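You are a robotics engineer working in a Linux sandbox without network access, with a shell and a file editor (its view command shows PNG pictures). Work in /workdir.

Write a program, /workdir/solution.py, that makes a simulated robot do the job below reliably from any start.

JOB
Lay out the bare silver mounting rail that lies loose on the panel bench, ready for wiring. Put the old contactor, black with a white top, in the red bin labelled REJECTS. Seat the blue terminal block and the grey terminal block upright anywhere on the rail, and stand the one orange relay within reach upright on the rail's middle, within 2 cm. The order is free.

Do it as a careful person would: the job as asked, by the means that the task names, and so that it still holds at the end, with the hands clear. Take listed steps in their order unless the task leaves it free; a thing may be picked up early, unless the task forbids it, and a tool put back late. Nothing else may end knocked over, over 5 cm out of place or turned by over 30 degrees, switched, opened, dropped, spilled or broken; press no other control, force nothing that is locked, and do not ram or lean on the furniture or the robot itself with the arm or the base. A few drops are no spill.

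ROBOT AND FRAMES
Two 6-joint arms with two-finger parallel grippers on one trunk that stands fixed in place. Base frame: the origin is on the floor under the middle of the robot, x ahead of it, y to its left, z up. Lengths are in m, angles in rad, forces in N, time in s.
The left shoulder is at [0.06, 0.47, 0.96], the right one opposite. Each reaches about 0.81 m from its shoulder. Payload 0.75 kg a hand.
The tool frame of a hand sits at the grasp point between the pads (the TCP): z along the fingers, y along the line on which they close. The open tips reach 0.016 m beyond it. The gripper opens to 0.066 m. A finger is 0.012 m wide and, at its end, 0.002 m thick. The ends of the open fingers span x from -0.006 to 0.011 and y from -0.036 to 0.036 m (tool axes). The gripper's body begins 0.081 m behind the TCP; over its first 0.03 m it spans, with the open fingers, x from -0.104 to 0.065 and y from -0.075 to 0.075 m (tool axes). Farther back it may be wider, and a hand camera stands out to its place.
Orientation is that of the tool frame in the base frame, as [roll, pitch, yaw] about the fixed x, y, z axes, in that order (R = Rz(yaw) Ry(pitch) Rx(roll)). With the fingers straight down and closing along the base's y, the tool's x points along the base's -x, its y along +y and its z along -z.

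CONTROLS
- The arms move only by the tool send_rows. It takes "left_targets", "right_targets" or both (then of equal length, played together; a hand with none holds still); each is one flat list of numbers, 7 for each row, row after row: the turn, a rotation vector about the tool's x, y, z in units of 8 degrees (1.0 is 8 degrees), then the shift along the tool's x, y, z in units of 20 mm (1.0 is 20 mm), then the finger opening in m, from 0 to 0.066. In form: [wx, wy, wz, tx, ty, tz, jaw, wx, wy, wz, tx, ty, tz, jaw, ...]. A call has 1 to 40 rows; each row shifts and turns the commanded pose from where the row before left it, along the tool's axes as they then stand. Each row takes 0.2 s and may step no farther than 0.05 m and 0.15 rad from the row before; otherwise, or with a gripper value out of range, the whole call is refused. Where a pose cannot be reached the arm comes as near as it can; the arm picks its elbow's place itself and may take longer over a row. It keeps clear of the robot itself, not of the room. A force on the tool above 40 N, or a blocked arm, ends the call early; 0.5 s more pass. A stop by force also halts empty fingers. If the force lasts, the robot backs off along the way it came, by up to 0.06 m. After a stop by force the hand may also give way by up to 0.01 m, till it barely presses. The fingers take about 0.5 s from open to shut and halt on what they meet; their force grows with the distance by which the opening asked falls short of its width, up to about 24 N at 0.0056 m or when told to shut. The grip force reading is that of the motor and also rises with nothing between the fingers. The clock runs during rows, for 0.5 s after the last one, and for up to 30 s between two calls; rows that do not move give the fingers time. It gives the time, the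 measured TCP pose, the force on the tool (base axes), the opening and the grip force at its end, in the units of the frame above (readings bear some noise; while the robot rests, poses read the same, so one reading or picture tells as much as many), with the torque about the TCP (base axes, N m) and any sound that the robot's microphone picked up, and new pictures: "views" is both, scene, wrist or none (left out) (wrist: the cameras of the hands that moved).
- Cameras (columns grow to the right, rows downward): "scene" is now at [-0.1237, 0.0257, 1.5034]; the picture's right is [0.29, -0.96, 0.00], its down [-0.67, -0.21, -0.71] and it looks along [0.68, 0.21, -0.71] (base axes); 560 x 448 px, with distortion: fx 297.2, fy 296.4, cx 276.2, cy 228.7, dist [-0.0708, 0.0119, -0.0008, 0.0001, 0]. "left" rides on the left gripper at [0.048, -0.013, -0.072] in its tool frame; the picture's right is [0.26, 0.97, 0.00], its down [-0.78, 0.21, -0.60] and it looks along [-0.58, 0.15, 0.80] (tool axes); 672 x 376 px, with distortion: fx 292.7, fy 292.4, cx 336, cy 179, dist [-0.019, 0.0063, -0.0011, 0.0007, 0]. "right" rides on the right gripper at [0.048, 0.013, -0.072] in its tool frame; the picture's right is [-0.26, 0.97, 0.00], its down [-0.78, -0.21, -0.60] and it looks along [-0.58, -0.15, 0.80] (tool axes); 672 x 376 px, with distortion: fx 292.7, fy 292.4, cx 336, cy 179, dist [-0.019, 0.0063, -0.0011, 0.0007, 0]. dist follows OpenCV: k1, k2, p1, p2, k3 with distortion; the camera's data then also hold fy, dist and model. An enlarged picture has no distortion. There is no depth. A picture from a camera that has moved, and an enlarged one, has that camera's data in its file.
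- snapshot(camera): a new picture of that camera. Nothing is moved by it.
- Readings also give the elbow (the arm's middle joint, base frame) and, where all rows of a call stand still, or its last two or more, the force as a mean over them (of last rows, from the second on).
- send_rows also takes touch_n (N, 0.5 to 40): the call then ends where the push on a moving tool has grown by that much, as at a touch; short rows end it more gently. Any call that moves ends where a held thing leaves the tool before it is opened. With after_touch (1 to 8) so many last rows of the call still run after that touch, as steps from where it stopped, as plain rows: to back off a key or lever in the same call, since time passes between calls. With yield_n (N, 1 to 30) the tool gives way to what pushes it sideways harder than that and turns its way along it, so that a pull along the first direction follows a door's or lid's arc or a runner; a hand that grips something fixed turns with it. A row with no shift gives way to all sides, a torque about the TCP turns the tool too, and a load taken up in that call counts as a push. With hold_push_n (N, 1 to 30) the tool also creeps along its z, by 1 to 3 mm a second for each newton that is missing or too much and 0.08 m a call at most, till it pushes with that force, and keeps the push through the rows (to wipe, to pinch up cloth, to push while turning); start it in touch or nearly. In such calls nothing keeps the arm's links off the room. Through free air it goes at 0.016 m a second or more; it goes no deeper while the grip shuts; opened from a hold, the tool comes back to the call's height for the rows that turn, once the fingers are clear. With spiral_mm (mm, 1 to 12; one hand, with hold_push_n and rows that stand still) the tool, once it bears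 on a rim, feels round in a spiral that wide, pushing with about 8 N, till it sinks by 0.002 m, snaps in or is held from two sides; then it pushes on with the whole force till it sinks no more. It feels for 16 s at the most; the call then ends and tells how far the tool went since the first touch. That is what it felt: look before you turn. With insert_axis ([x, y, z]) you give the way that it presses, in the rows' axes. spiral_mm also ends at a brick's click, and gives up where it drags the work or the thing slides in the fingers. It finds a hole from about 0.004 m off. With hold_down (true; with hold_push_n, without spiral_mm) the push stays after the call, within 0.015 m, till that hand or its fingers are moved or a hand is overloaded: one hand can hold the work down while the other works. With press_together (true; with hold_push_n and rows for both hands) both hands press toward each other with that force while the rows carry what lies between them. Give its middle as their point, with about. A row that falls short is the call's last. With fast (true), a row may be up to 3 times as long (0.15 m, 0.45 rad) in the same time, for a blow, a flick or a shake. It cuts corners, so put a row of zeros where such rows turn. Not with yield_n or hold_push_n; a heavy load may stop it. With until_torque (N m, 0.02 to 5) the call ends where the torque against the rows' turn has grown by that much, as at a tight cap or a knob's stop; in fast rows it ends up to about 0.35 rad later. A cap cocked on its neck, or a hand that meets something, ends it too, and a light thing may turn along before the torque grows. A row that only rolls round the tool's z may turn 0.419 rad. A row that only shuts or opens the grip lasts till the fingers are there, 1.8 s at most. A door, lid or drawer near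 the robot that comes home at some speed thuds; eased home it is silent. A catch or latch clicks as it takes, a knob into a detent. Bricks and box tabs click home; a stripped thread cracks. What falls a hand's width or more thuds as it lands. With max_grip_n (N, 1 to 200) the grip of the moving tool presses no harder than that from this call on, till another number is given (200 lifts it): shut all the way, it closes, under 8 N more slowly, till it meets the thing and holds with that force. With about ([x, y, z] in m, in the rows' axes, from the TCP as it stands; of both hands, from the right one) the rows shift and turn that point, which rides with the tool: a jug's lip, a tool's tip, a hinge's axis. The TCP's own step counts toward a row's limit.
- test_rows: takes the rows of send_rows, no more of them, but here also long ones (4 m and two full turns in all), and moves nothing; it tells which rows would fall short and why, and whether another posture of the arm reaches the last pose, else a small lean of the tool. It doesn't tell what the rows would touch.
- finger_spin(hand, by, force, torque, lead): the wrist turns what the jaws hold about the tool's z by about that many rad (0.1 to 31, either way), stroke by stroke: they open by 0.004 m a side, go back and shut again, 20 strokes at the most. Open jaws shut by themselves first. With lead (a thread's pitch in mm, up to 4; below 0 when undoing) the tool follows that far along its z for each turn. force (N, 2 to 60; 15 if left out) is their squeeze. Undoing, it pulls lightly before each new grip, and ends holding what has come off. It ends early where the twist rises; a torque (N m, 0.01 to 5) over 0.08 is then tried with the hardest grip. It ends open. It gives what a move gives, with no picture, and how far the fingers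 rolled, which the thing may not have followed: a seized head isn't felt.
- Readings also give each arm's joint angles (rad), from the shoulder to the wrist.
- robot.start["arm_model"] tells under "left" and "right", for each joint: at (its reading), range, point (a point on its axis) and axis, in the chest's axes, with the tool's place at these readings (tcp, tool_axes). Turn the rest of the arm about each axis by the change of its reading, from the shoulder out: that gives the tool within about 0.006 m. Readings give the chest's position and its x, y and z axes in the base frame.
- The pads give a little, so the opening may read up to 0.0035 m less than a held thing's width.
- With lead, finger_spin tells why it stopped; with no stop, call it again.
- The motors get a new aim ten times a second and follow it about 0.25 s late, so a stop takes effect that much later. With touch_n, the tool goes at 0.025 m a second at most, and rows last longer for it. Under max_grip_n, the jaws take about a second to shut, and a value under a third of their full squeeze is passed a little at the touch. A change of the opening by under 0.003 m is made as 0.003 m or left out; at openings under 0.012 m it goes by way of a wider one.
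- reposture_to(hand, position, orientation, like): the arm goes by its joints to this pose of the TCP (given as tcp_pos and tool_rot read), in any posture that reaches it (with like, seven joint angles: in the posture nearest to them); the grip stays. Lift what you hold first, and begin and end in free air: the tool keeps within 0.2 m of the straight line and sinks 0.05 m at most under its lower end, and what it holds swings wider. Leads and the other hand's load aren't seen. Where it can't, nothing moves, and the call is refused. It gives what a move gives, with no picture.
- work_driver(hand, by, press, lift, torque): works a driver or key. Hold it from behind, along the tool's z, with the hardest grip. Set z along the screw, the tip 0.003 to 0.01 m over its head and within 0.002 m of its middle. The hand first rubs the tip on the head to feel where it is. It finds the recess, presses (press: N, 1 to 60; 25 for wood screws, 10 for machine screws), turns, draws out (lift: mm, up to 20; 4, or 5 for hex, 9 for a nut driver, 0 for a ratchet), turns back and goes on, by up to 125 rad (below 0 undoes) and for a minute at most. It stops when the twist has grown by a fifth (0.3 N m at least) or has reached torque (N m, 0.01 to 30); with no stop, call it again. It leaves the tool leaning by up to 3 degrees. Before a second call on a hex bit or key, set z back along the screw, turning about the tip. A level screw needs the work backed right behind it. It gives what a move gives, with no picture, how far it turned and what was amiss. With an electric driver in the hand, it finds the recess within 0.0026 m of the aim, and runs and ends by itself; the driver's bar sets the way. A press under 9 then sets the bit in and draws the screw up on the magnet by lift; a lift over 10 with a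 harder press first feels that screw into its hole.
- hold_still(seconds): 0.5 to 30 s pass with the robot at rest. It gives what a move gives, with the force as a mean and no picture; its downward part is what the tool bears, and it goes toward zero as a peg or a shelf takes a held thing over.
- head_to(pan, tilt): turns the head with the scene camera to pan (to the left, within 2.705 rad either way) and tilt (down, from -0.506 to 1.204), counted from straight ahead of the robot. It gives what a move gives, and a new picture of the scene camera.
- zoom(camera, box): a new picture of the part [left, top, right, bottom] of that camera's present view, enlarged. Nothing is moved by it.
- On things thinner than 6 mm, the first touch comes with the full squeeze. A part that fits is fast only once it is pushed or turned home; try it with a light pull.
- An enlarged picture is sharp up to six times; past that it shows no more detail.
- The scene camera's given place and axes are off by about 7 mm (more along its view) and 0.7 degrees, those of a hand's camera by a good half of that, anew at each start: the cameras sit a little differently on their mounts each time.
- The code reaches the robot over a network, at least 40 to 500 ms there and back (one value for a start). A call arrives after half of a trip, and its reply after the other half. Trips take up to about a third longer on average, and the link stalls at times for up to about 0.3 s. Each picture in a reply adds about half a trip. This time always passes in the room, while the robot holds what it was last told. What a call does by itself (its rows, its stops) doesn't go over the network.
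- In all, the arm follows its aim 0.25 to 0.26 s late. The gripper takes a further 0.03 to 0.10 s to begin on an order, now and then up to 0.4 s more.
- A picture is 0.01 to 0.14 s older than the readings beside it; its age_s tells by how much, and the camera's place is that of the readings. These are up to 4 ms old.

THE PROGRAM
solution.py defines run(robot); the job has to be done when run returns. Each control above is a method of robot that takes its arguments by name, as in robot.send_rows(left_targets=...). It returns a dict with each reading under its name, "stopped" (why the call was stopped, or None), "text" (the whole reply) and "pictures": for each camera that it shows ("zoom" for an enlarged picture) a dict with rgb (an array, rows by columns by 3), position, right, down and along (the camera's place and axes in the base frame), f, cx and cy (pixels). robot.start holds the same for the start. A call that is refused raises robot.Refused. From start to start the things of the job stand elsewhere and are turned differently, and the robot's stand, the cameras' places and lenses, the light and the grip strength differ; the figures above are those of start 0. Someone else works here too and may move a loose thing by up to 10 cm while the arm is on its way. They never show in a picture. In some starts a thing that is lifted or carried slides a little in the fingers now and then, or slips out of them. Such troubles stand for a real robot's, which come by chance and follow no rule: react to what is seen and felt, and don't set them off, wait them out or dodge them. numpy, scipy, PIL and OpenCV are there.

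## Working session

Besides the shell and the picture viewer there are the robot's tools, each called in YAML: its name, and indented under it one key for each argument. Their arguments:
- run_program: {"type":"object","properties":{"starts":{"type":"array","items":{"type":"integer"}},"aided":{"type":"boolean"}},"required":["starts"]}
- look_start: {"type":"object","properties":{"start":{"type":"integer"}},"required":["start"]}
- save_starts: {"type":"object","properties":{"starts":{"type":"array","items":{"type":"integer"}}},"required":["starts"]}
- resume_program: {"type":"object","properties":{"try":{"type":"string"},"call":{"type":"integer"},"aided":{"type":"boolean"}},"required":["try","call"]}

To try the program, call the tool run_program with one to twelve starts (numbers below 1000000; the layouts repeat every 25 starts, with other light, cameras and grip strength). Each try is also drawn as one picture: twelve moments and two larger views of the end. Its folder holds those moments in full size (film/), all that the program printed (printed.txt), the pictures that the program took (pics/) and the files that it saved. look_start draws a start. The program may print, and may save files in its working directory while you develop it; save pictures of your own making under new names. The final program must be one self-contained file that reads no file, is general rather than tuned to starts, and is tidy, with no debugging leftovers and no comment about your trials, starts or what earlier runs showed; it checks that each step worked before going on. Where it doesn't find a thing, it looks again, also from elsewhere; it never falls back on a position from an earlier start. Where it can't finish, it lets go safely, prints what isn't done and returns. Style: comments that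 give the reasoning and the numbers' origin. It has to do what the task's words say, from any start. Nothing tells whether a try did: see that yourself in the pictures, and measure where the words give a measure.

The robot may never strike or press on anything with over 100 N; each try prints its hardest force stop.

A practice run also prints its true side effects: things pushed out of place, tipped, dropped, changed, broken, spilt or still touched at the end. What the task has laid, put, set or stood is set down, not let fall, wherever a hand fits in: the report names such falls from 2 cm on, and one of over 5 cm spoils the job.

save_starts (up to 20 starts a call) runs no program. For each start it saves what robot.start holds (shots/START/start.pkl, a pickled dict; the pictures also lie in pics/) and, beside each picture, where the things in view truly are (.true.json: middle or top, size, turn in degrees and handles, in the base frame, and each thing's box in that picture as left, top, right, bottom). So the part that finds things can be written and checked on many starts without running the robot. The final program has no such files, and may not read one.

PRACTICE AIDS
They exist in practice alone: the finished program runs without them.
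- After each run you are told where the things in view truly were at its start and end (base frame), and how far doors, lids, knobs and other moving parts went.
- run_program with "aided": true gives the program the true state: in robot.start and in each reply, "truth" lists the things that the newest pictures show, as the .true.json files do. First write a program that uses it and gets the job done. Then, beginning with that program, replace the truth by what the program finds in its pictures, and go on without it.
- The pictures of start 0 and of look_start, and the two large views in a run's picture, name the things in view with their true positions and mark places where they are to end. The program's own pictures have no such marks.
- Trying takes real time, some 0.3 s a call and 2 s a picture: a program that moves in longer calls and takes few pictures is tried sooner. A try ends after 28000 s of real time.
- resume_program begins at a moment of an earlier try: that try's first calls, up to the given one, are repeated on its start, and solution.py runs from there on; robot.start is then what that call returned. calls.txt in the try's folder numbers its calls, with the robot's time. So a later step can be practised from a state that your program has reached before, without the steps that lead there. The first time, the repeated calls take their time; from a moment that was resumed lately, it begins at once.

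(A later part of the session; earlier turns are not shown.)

View /workdir/runs/017_start210/v085_survey.jpg

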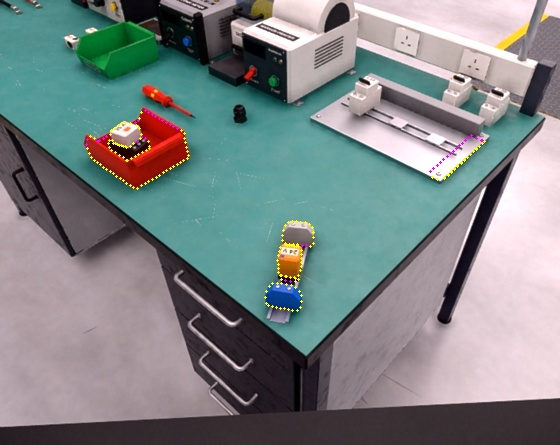

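```bash
cd /workdir && grep -n "MOVE\|look\|survey\|TROUBLE\|fingers\|SET\|AROUND\|still\|go \|ANCH" runs/017_start215/dev.txt | cut -c1-200 | awk -F: '$1>55' | sed -n 1,110p; ls -la --time-style=full-iso runs/017_start2*/dev.txt runs/017_start2*/v001*; ls runs/017_start210/pics | head -20
```

```text
56:  look19 rail   dp [-1.9 -1.4  1.7] dr [-0.  -0.1 -0. ] bin0.98/95 rail0.91/163 grey0.99/35 fing1.00/53 held0.86/210 dgrip [ 1.4  0.3 -1.3] [-0.5  3.1 -0.2] low 9.1 lean 2.6
57:    go 9mm miss [3.3 2.  7.5] 1.0deg d529 legs 8 F22 t=260 lead [ -2 -12  10] sh [-49  -5] 
58:  look20 rail   dp [-0.   0.1 -0.7] dr [ 0.1  0.1 -0.1] bin0.98/63 rail0.93/155 grey0.96/36 fing0.96/52 held0.92/211 dgrip [-0.   0.1 -0.1] [-0.3 -0.  -0.2] low 8.1 lean 1.0
59:    go 12mm miss [ 1.3 -0.3 -0.8] 0.1deg d528 legs 4 F12 t=269 lead [ -1 -18  -2] sh [-52  -5] 
60:  look21 rail   dp [ 1.   0.6 -1.1] dr [0.1 0.  0. ] bin0.98/52 rail0.97/143 grey0.94/50 fing0.93/54 held0.90/209 dgrip [-1.2 -0.2  1.4] [ 0.4 -2.6  0.2] low 16.1 lean 3.7
61:    go 4mm miss [ 0.6 -0.3 -1.1] 0.1deg d539 legs 4 F4 t=276 lead [ 2 -7 -2] sh [-52  -7] 
62:  look22 rail   dp [ 0.2  0.2 -0.2] dr [-0.3  0.2  0. ] bin0.95/91 rail0.97/146 grey0.69/62 fing0.97/53 held0.88/210 dgrip [-0.1 -0.1  0.1] [ 0.3 -0.3  0.1] low 18.2 lean 0.0
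63:    go 14mm miss [-0.2 -0.1  4.3] 0.4deg d535 legs 1 F10 t=280 lead [ 1 -9 -5] sh [-52  -7] 
64:  look23 rail   dp [-0.5 -0.  -0.1] dr [ 0.2 -0.2  0.1] bin0.96/97 rail0.86/170 grey0.96/35 fing0.99/53 held0.91/211 dgrip [ 2.   0.4 -1.8] [-0.7  4.4 -0.2] low 7.9 lean 3.8
65:  fingers 59 -> 59.0
66:    go 53mm miss [-1.3  2.2  0.4] 0.1deg d530 legs 12 F12 t=307 lead [ -4 -19   1] sh [-54  -7] 
67:    go 835mm miss [-0.6 -0.1  4.1] 1.4deg d501 legs 16 F18 t=338 lead [  0   6 -25] sh [-54   6] 
68:survey24 bin 1.00 792,406,0 y133 l0 | blue 1.00 434,161,-0 y115 l0 | cont 0.88 601,-61,-0 y73 l0 | rail 0.96 447,33,-0 y155 l0 | grey 0.92 387,61,8 y66 l0 DONE | rela 0.88 447,32,8 y67 l0 DONE  3s
69:MOVE contactor right cost 62.1 w41 gc1 skew 0 tilt 60 reach 0.550 -> None [424. -64.]
70:    go 744mm miss [-3.4  0.4 -9.2] 1.4deg d497 legs 7 F7 t=362 lead [ 0 -4 -4] sh [-54  -4] 
71:  look25 contactor far  dp [-8.9 -6.2 -9.1] dr [-0.9  1.9 -0.5] bin1.00/38 cont0.93/165 rail1.00/57 rela0.95/96 fing0.92/110
72:    go 64mm miss [-1.7 -2.6 -4.1] 1.1deg d534 legs 4 F15 t=368 lead [  3  -3 -13] sh [-54  -3] 
73:  look26 contactor   dp [1.4 0.9 0.9] dr [ 0.2  0.1 -0.4] bin1.00/62 cont0.71/170 rela0.67/19 fing0.89/110
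74:    go 15mm miss [0.4 0.7 1.3] 0.4deg d543 legs 6 F6 t=379 lead [ 2 -2 -6] sh [-54  -2] 
75:  look27 contactor   dp [-0.5  0.3 -0.2] dr [ 0.  -0.4 -0. ] bin0.00/53 blue0.90/21 cont0.82/192 rela0.32/19 fing0.88/110
76:    go 30mm miss [-0.2 -0.6 -3. ] 0.4deg d556 legs 10 F9 t=397 lead [ 3 -6 -9] sh [-54  -6] 
77:    go 3mm miss [1.8 2.  5.7] 1.1deg d558 legs 1 F7 t=400 lead [  2 -40 -25] sh [-52  -6] 
78:    go 6mm miss [-2.3  2.2  4.1] 0.5deg d555 legs 2 F11 t=403 lead [ -2 -12  -5] sh [-46  -6] 
79:    go 5mm miss [-0.7  0.8  0.6] 0.4deg d554 legs 2 F5 t=406 lead [ -3   0 -13] sh [-46   0] 
80:  look28 contactor   dp [ 0.  -0.   0.2] dr [-0.1 -0.1 -0.1] blue0.90/29 cont0.84/256 fing0.89/93
81:  fingers 0 -> 41.6
82:    go 26mm miss [-1.   0.4  2.6] 0.3deg d552 legs 6 F8 t=421 lead [ -5 -15 -16] sh [-59  -8] 
83: SET cost 52.2 None [424. -64.]
84:    go 212mm miss [-1.8  5.2  1.7] 1.3deg d511 legs 21 F5 t=463 lead [ -2 -13   4] sh [-59 -13] 
85:  look29 None far UNSEEN dp [ 2.2 13.   8.3] dr [ 0.9 -0.7  0.4] rela0.49/17 fing0.90/47 held0.85/255 dgrip [ 0.6 -0.  -0.3] [-0.2  1.  -0.3] low 33.4 lean 2.5
86:    go 46mm miss [-0.1  0.2 -2.1] 0.3deg d509 legs 3 F2 t=470 lead [ -6 -19   7] sh [-59 -19] 
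87:  look30 None far UNSEEN dp [ 0.   0.  -0.4] dr [-0.1  0.   0. ] fing0.89/48 held0.91/258 dgrip [-0.8  0.1  0.6] [ 0.  -1.3  0.2] low 21.2 lean 1.3
88:    go 10mm miss [0.1 1.1 2. ] 0.3deg d508 legs 1 F6 t=472 lead [ -6 -18  12] sh [-59 -18] 
89:  look31 None  UNSEEN dp [ 0.3 -0.5  0.4] dr [-0. -0.  0.] fing0.97/48 held0.88/258 dgrip [-0.1 -0.1  0.1] [ 0.1 -0.1  0. ] low 13.9 lean 1.5
90:    go 17mm miss [ 0.5 -0.1 -0.5] 0.4deg d504 legs 1 F5 t=476 lead [ -7 -20   9] sh [-59 -18] 
91:  look32 None   dp [-1.4  9.6  8.9] dr [ 0.6 -0.2  0.3] rela0.71/42 fing0.89/46 held0.75/259 dgrip [-0.9 -0.1 -0.4] [0.2 0.1 0.1] low 5.8 lean 0.8
92:    go 13mm miss [-1.4  1.6  6.4] 0.9deg d494 legs 1 F23 t=479 lead [-11 -46   8] sh [-59 -18] 
93:  look33 None   dp [-1.  4.  0.] dr [0.1 0.  0.1] rela0.97/38 fing0.93/47 held0.79/259 dgrip [-1.  -0.1  0.4] [ 0.1 -1.3 -0. ] low 3.4 lean 1.6
94:    go 12mm miss [-2.   5.8  9.2] 2.3deg d493 legs 1 F22 t=483 lead [-20 -10  15] sh [-59 -18] 
95:  look34 None   dp [0.4 0.5 0.1] dr [ 0.1 -0.   0. ] rela0.98/43 fing0.89/48 held0.85/258 dgrip [ 1.5 -0.4  0.1] [ 0.1  1.  -0.4] low 1.3 lean 1.0
96:  fingers 66 -> 65.5
97:    go 48mm miss [ 0.   0.4 -8.2] 0.7deg d497 legs 1 F9 t=489 lead [ -1 -51 -11] sh [-51 -10] 
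98:    go 758mm miss [-4.8  3.2  3. ] 0.9deg d493 legs 7 F19 t=505 lead [  4  11 -24] sh [-51  11] 
99:survey35 bin 1.00 792,406,0 y133 l0 | blue 1.00 434,161,-0 y115 l0 | rail 0.96 447,33,-0 y155 l0 | grey 0.92 387,61,8 y66 l0 DONE | rela 0.88 447,32,7 y67 l0 DONE | cont 0.92 427,-58,0 y-16 l0  2s
100:MOVE contactor left cost 40.1 w41 gc3 skew 0 tilt 53 reach 0.548 -> bin [766.6 404.2]
101:    go 860mm miss [-3.6 -0.9 -8. ] 1.6deg d508 legs 7 F6 t=529 lead [-1 -7 15] sh [-45  -7] 
102:  look36 contactor far  dp [-2.  -0.4 -4. ] dr [-0.4 -0.  -0.4] bin0.99/65 blue0.94/17 rail0.97/59 grey0.97/90 rela0.89/104 cont0.87/158 fing0.96/128
103:    go 58mm miss [-1.1  2.2 -3.8] 0.5deg d532 legs 4 F7 t=535 lead [ 4 -6  1] sh [-45  -6] 
104:  look37 contactor   dp [ 1.7 -0.3 -0.4] dr [ 0.1  0.2 -0.1] bin1.00/79 rail0.98/56 rela0.89/165 cont0.78/179 fing0.96/128
105:    go 13mm miss [-0.  -1.   0.4] 0.4deg d540 legs 4 F6 t=543 lead [ 3 -5  2] sh [-45  -5] 
106:  look38 contactor   dp [ 0.4  0.1 -0.1] dr [ 0.1  0.1 -0. ] bin0.99/51 rail0.99/49 rela0.91/181 cont0.78/202 fing0.97/128
107:    go 30mm miss [ 0.5 -0.6 -0.9] 0.1deg d550 legs 8 F7 t=558 lead [  3 -10   6] sh [-45 -10] 
108:  look39 contactor   dp [-0.9  1.1  1.1] dr [-0.9 -0.3 -0.3] rail0.98/23 rela0.91/160 cont0.65/264 fing0.96/126
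109:    go 1mm miss [ 0.9 -1.8  3.9] 0.5deg d558 legs 4 F6 t=565 lead [ -2 -10  13] sh [-45 -10] 
110:    go 4mm miss [-0.4 -2.7 -0.2] 0.4deg d557 legs 2 F13 t=568 lead [  0 -25  10] sh [-50 -10] 
111:    go 3mm miss [-0.9 -0.4 -3.9] 0.5deg d555 legs 2 F13 t=572 lead [  3 -30  18] sh [-60 -10] 
112:    go 4mm miss [ 1.6 -3.3  4.9] 1.1deg d558 legs 1 F9 t=574 lead [  3 -62   4] sh [-62 -10] 
113:  look40 contactor   dp [0.6 0.1 0.2] dr [0.2 0.1 0.1] bin0.93/28 rela0.86/146 cont0.68/266 fing0.93/111
114:    go 6mm miss [ 0.2  2.5 -3. ] 0.5deg d552 legs 2 F12 t=578 lead [  1 -20   7] sh [-60 -10] 
115:    go 4mm miss [0.6 1.  0.3] 0.3deg d554 legs 2 F5 t=581 lead [-2 -8  5] sh [-60  -8] 
116:  look41 contactor   dp [-0.4  0.3 -0.2] dr [-0.2 -0.3  0.1] rail1.00/37 rela0.91/163 cont0.75/280 fing0.92/128
117:  fingers 0 -> 41.6
118:    go 27mm miss [ 0.2 -1.8  8.4] 1.0deg d556 legs 1 F12 t=586 lead [ -2 -73  -3] sh [-73 -16] 
119: SET cost 33.7 bin [766.7 404.7]
120:    go 589mm miss [-0.3 -0.3 -9.4] 1.0deg d589 legs 32 F17 t=642 lead [  2 -20 -11] sh [-73 -20] 
121:  look42 bin far UNSEEN dp [ 0.1 -0.  -0.5] dr [ 0. -0.  0.] fing0.89/64 held0.85/316 dgrip [-0.4 -0.2  0.1] [ 0.7 -1.1  0.6] low 87.8 lean 0.8
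122:    ANCHOR [-1.2  0.6 -1.9] stopped in row 14 (left hand): the force on the tool passed its limit at 40 N (the readings are from after the stop); the commanded pose is now the measured one
123: TROUBLE(set) the left arm was stopped
124:    ANCHOR [-0.9  0.1 -1.7] stopped in row 10 (left hand): the force on the tool passed its limit at 40 N (the readings are from after the stop); the commanded pose is now the measured one
125:    ANCHOR [-1.9 -0.1 -0.6] stopped in row 12 (left hand): the force on the tool passed its limit at 40 N (the readings are from after the stop); the commanded pose is now the measured one
126:    go 559mm miss [-0.4  2.5 -2.1] 0.6deg d569 legs 31 F5 t=707 lead [ -4 -12  -8] sh [-73 -12] 
127: SET cost 35.7 bin [766.6 404.2]
128:    go 572mm miss [ 0.8  1.1 -6.1] 0.5deg d592 legs 32 F3 t=771 lead [  1 -22   1] sh [-73 -22] 
129:  look43 bin far UNSEEN dp [ 0.1  0.1 -0.3] dr [-0.1  0.  -0.1] fing0.91/62 held0.81/274 dgrip [-2.9  0.8  1.5] [-0.7 -3.6  0.2] low 91.5 lean 3.1
130:    ANCHOR [-0.1  0.  -1.4] stopped in row 10 (left hand): the force on the tool passed its limit at 40 N (the readings are from after the stop); the commanded pose is now the measured one
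131: TROUBLE(set) the left arm was stopped
132:    ANCHOR [-0.5  0.  -1.1] stopped in row 6 (left hand): the force on the tool passed its limit at 40 N (the readings are from after the stop); the commanded pose is now the measured one
133:    ANCHOR [-0.7  0.  -0.8] stopped in row 9 (left hand): the force on the tool passed its limit at 40 N (the readings are from after the stop); the commanded pose is now the measured one
134:    ANCHOR [-0.8 -0.1 -0.8] stopped in row 11 (left hand): the force on the tool passed its limit at 40 N (the readings are from after the stop); the commanded pose is now the measured one
135:    ANCHOR [-0.4 -0.2 -0.9] stopped in row 3 (left hand): the force on the tool passed its limit at 40 N (the readings are from after the stop); the commanded pose is now the measured one
136:    ANCHOR [-0.2  0.6 -4.7] stopped in row 10 (left hand): the force on the tool passed its limit at 40 N (the readings are from after the stop); the commanded pose is now the measured one
137:    ANCHOR [-0.7 -0.3 -0.4] stopped in row 16 (left hand): the force on the tool passed its limit at 40 N (the readings are from after the stop); the commanded pose is now the measured one
138:    ANCHOR [ 0.   0.2 -1.9] stopped in row 25 (left hand): the force on the tool passed its limit at 40 N (the readings are from after the stop); the commanded pose is now the measured one
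139:  fingers 66 -> 65.5
140:    go 50mm miss [ 1.7 -0.7 -7.1] 0.5deg d595 legs 14 F26 t=826 lead [  0 -29  -7] sh [-58 -14] 
141:    go 644mm miss [ 1.5 -0.9  4.1] 1.1deg d523 legs 21 F20 t=860 lead [  6  -4 -14] sh [-58  -4] 
142:survey44 bin 0.91 791,402,0 y132 l0 | blue 0.95 434,161,-0 y115 l0 | rail 0.99 447,33,-0 y155 l0 | grey 0.92 387,61,8 y66 l0 DONE | rela 0.88 447,32,8 y67 l0 DONE MISSING 15s
143:AROUND ['contactor']
144:    go 591mm miss [0.2 1.  1.1] 0.3deg d531 legs 4 F7 t=892 lead [-5 -4 -4] sh [-58  -4] 
145:  look45 None far  dp [ 0.1 -2.1 -0.4] dr [ 1.2 -0.2  0. ] blue1.00/49 rail1.00/33 grey0.82/31 rela0.98/65 fing0.89/128
146:    go 592mm miss [-2.2  0.1 -0.3] 0.3deg d519 legs 5 F19 t=908 lead [  1   4 -21] sh [-58   4] 
147: still []
148:MOVE contactor right cost 60.1 w41 gc1 skew 0 tilt 45 reach 0.537 -> None [424. -64.]
149:    go 710mm miss [ -5.5   2.3 -12.3] 1.7deg d468 legs 3 F8 t=924 lead [ -5   1 -11] sh [-51   1] 
150:  look46 contactor far FAIL dp [  1.9  -6.8 -33.5] dr [-1.6  6.6 -1.6] cont0.11/172 fing0.98/110
151:  look47 None far UNSEEN dp [-0.3 -0.2 -0.5] dr [-0.  0. -0.] fing0.96/110
152:  look48 contactor far FAIL dp [ -6.3  -5.9 -33.2] dr [-1.7  4.2 -1.8] cont0.15/164 fing0.97/110
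153: TROUBLE(take) the contactor is not where it was
154:    go 51mm miss [-1.   1.4  8.8] 1.3deg d462 legs 1 F20 t=930 lead [ -7 -35 -14] sh [-35   1] 
155:    go 677mm miss [-4.   1.6  2.3] 0.4deg d495 legs 3 F18 t=938 lead [  4  12 -29] sh [-35  12] 
156:survey49 bin 0.94 791,402,0 y133 l0 | blue 1.00 434,161,-0 y115 l0 | rail 0.99 447,33,-0 y155 l0 | grey 0.92 387,61,8 y66 l0 DONE | rela 0.88 447,32,8 y67 l0 DONE MISSING 22s
157:AROUND ['contactor']
158:    go 592mm miss [ 0.6  1.3 -2.1] 1.1deg d529 legs 4 F12 t=976 lead [-2 -5 -3] sh [-58  -5] 
159:  look50 None far  dp [ 0.1 -1.9  1.6] dr [ 0.4 -0.1 -0. ] blue1.00/49 rail1.00/35 grey0.81/31 rela0.98/66 fing0.89/128
160:    go 590mm miss [-1.1  2.9  3. ] 1.2deg d520 legs 5 F20 t=993 lead [ -1  -2 -11] sh [-58  -2] 
161: still []
162:MOVE contactor right cost 61.8 w41 gc1 skew 0 tilt 45 reach 0.537 -> None [424. -64.]
163:    go 712mm miss [-2.   3.9 -7.1] 0.9deg d470 legs 3 F8 t=1007 lead [ -3   1 -14] sh [-35   1] 
164:  look51 contactor far FAIL dp [  7.7   3.  -37.1] dr [-3.5  9.4 -0.4] cont0.19/187 fing0.98/110
165:  look52 None far UNSEEN dp [-0.2 -0.1 -0.4] dr [-0.   0.1 -0.1] fing0.98/110
-rw-r--r-- 1 agent agent 10980 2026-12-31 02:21:08.984644011 +0000 runs/017_start200/dev.txt
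-rw-r--r-- 1 agent agent 80299 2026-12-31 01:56:58.981421198 +0000 runs/017_start200/v001_survey.jpg
-rw-r--r-- 1 agent agent 13291 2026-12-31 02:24:13.571826808 +0000 runs/017_start201/dev.txt
-rw-r--r-- 1 agent agent 77799 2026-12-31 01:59:30.757300317 +0000 runs/017_start201/v001_survey.jpg
-rw-r--r-- 1 agent agent 17837 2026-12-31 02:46:20.289351179 +0000 runs/017_start202/dev.txt
-rw-r--r-- 1 agent agent 98004 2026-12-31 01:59:45.922705374 +0000 runs/017_start202/v001_survey.jpg
-rw-r--r-- 1 agent agent 14816 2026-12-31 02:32:24.445884878 +0000 runs/017_start203/dev.txt
-rw-r--r-- 1 agent agent 78775 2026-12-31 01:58:03.477103459 +0000 runs/017_start203/v001_survey.jpg
-rw-r--r-- 1 agent agent 14189 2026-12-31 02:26:48.118017737 +0000 runs/017_start204/dev.txt
-rw-r--r-- 1 agent agent 78900 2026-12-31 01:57:14.711132019 +0000 runs/017_start204/v001_survey.jpg
-rw-r--r-- 1 agent agent 10766 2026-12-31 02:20:27.152361870 +0000 runs/017_start206/dev.txt
-rw-r--r-- 1 agent agent 77917 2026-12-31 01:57:00.686305648 +0000 runs/017_start206/v001_survey.jpg
-rw-r--r-- 1 agent agent 14665 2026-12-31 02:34:02.151734702 +0000 runs/017_start207/dev.txt
-rw-r--r-- 1 agent agent 75971 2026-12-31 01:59:40.086669210 +0000 runs/017_start207/v001_survey.jpg
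-rw-r--r-- 1 agent agent 13924 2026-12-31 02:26:49.732533362 +0000 runs/017_start208/dev.txt
-rw-r--r-- 1 agent agent 78033 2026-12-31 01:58:07.615598389 +0000 runs/017_start208/v001_survey.jpg
-rw-r--r-- 1 agent agent 11016 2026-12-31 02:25:41.289634338 +0000 runs/017_start209/dev.txt
-rw-r--r-- 1 agent agent 81228 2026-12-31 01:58:33.369128169 +0000 runs/017_start209/v001_survey.jpg
-rw-r--r-- 1 agent agent 77500 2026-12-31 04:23:27.903317860 +0000 runs/017_start210/dev.txt
-rw-r--r-- 1 agent agent 83082 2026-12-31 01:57:57.051345543 +0000 runs/017_start210/v001_survey.jpg
-rw-r--r-- 1 agent agent 44912 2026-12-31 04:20:05.305768169 +0000 runs/017_start215/dev.txt
-rw-r--r-- 1 agent agent 78840 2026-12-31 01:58:36.786264364 +0000 runs/017_start215/v001_survey.jpg
-rw-r--r-- 1 agent agent 16467 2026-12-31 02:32:28.204384866 +0000 runs/017_start220/dev.txt
-rw-r--r-- 1 agent agent 90529 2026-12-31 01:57:40.237651697 +0000 runs/017_start220/v001_survey.jpg
000_left.json
000_left.png
000_right.json
000_right.png
000_scene.json
000_scene.png
007_left.json
007_left.png
010_right.json
010_right.png
011_scene.json
011_scene.png
012_scene.json
012_scene.png
013_zoom.json
013_zoom.png
014_zoom.json
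014_zoom.png
020_right.json
020_right.png
```

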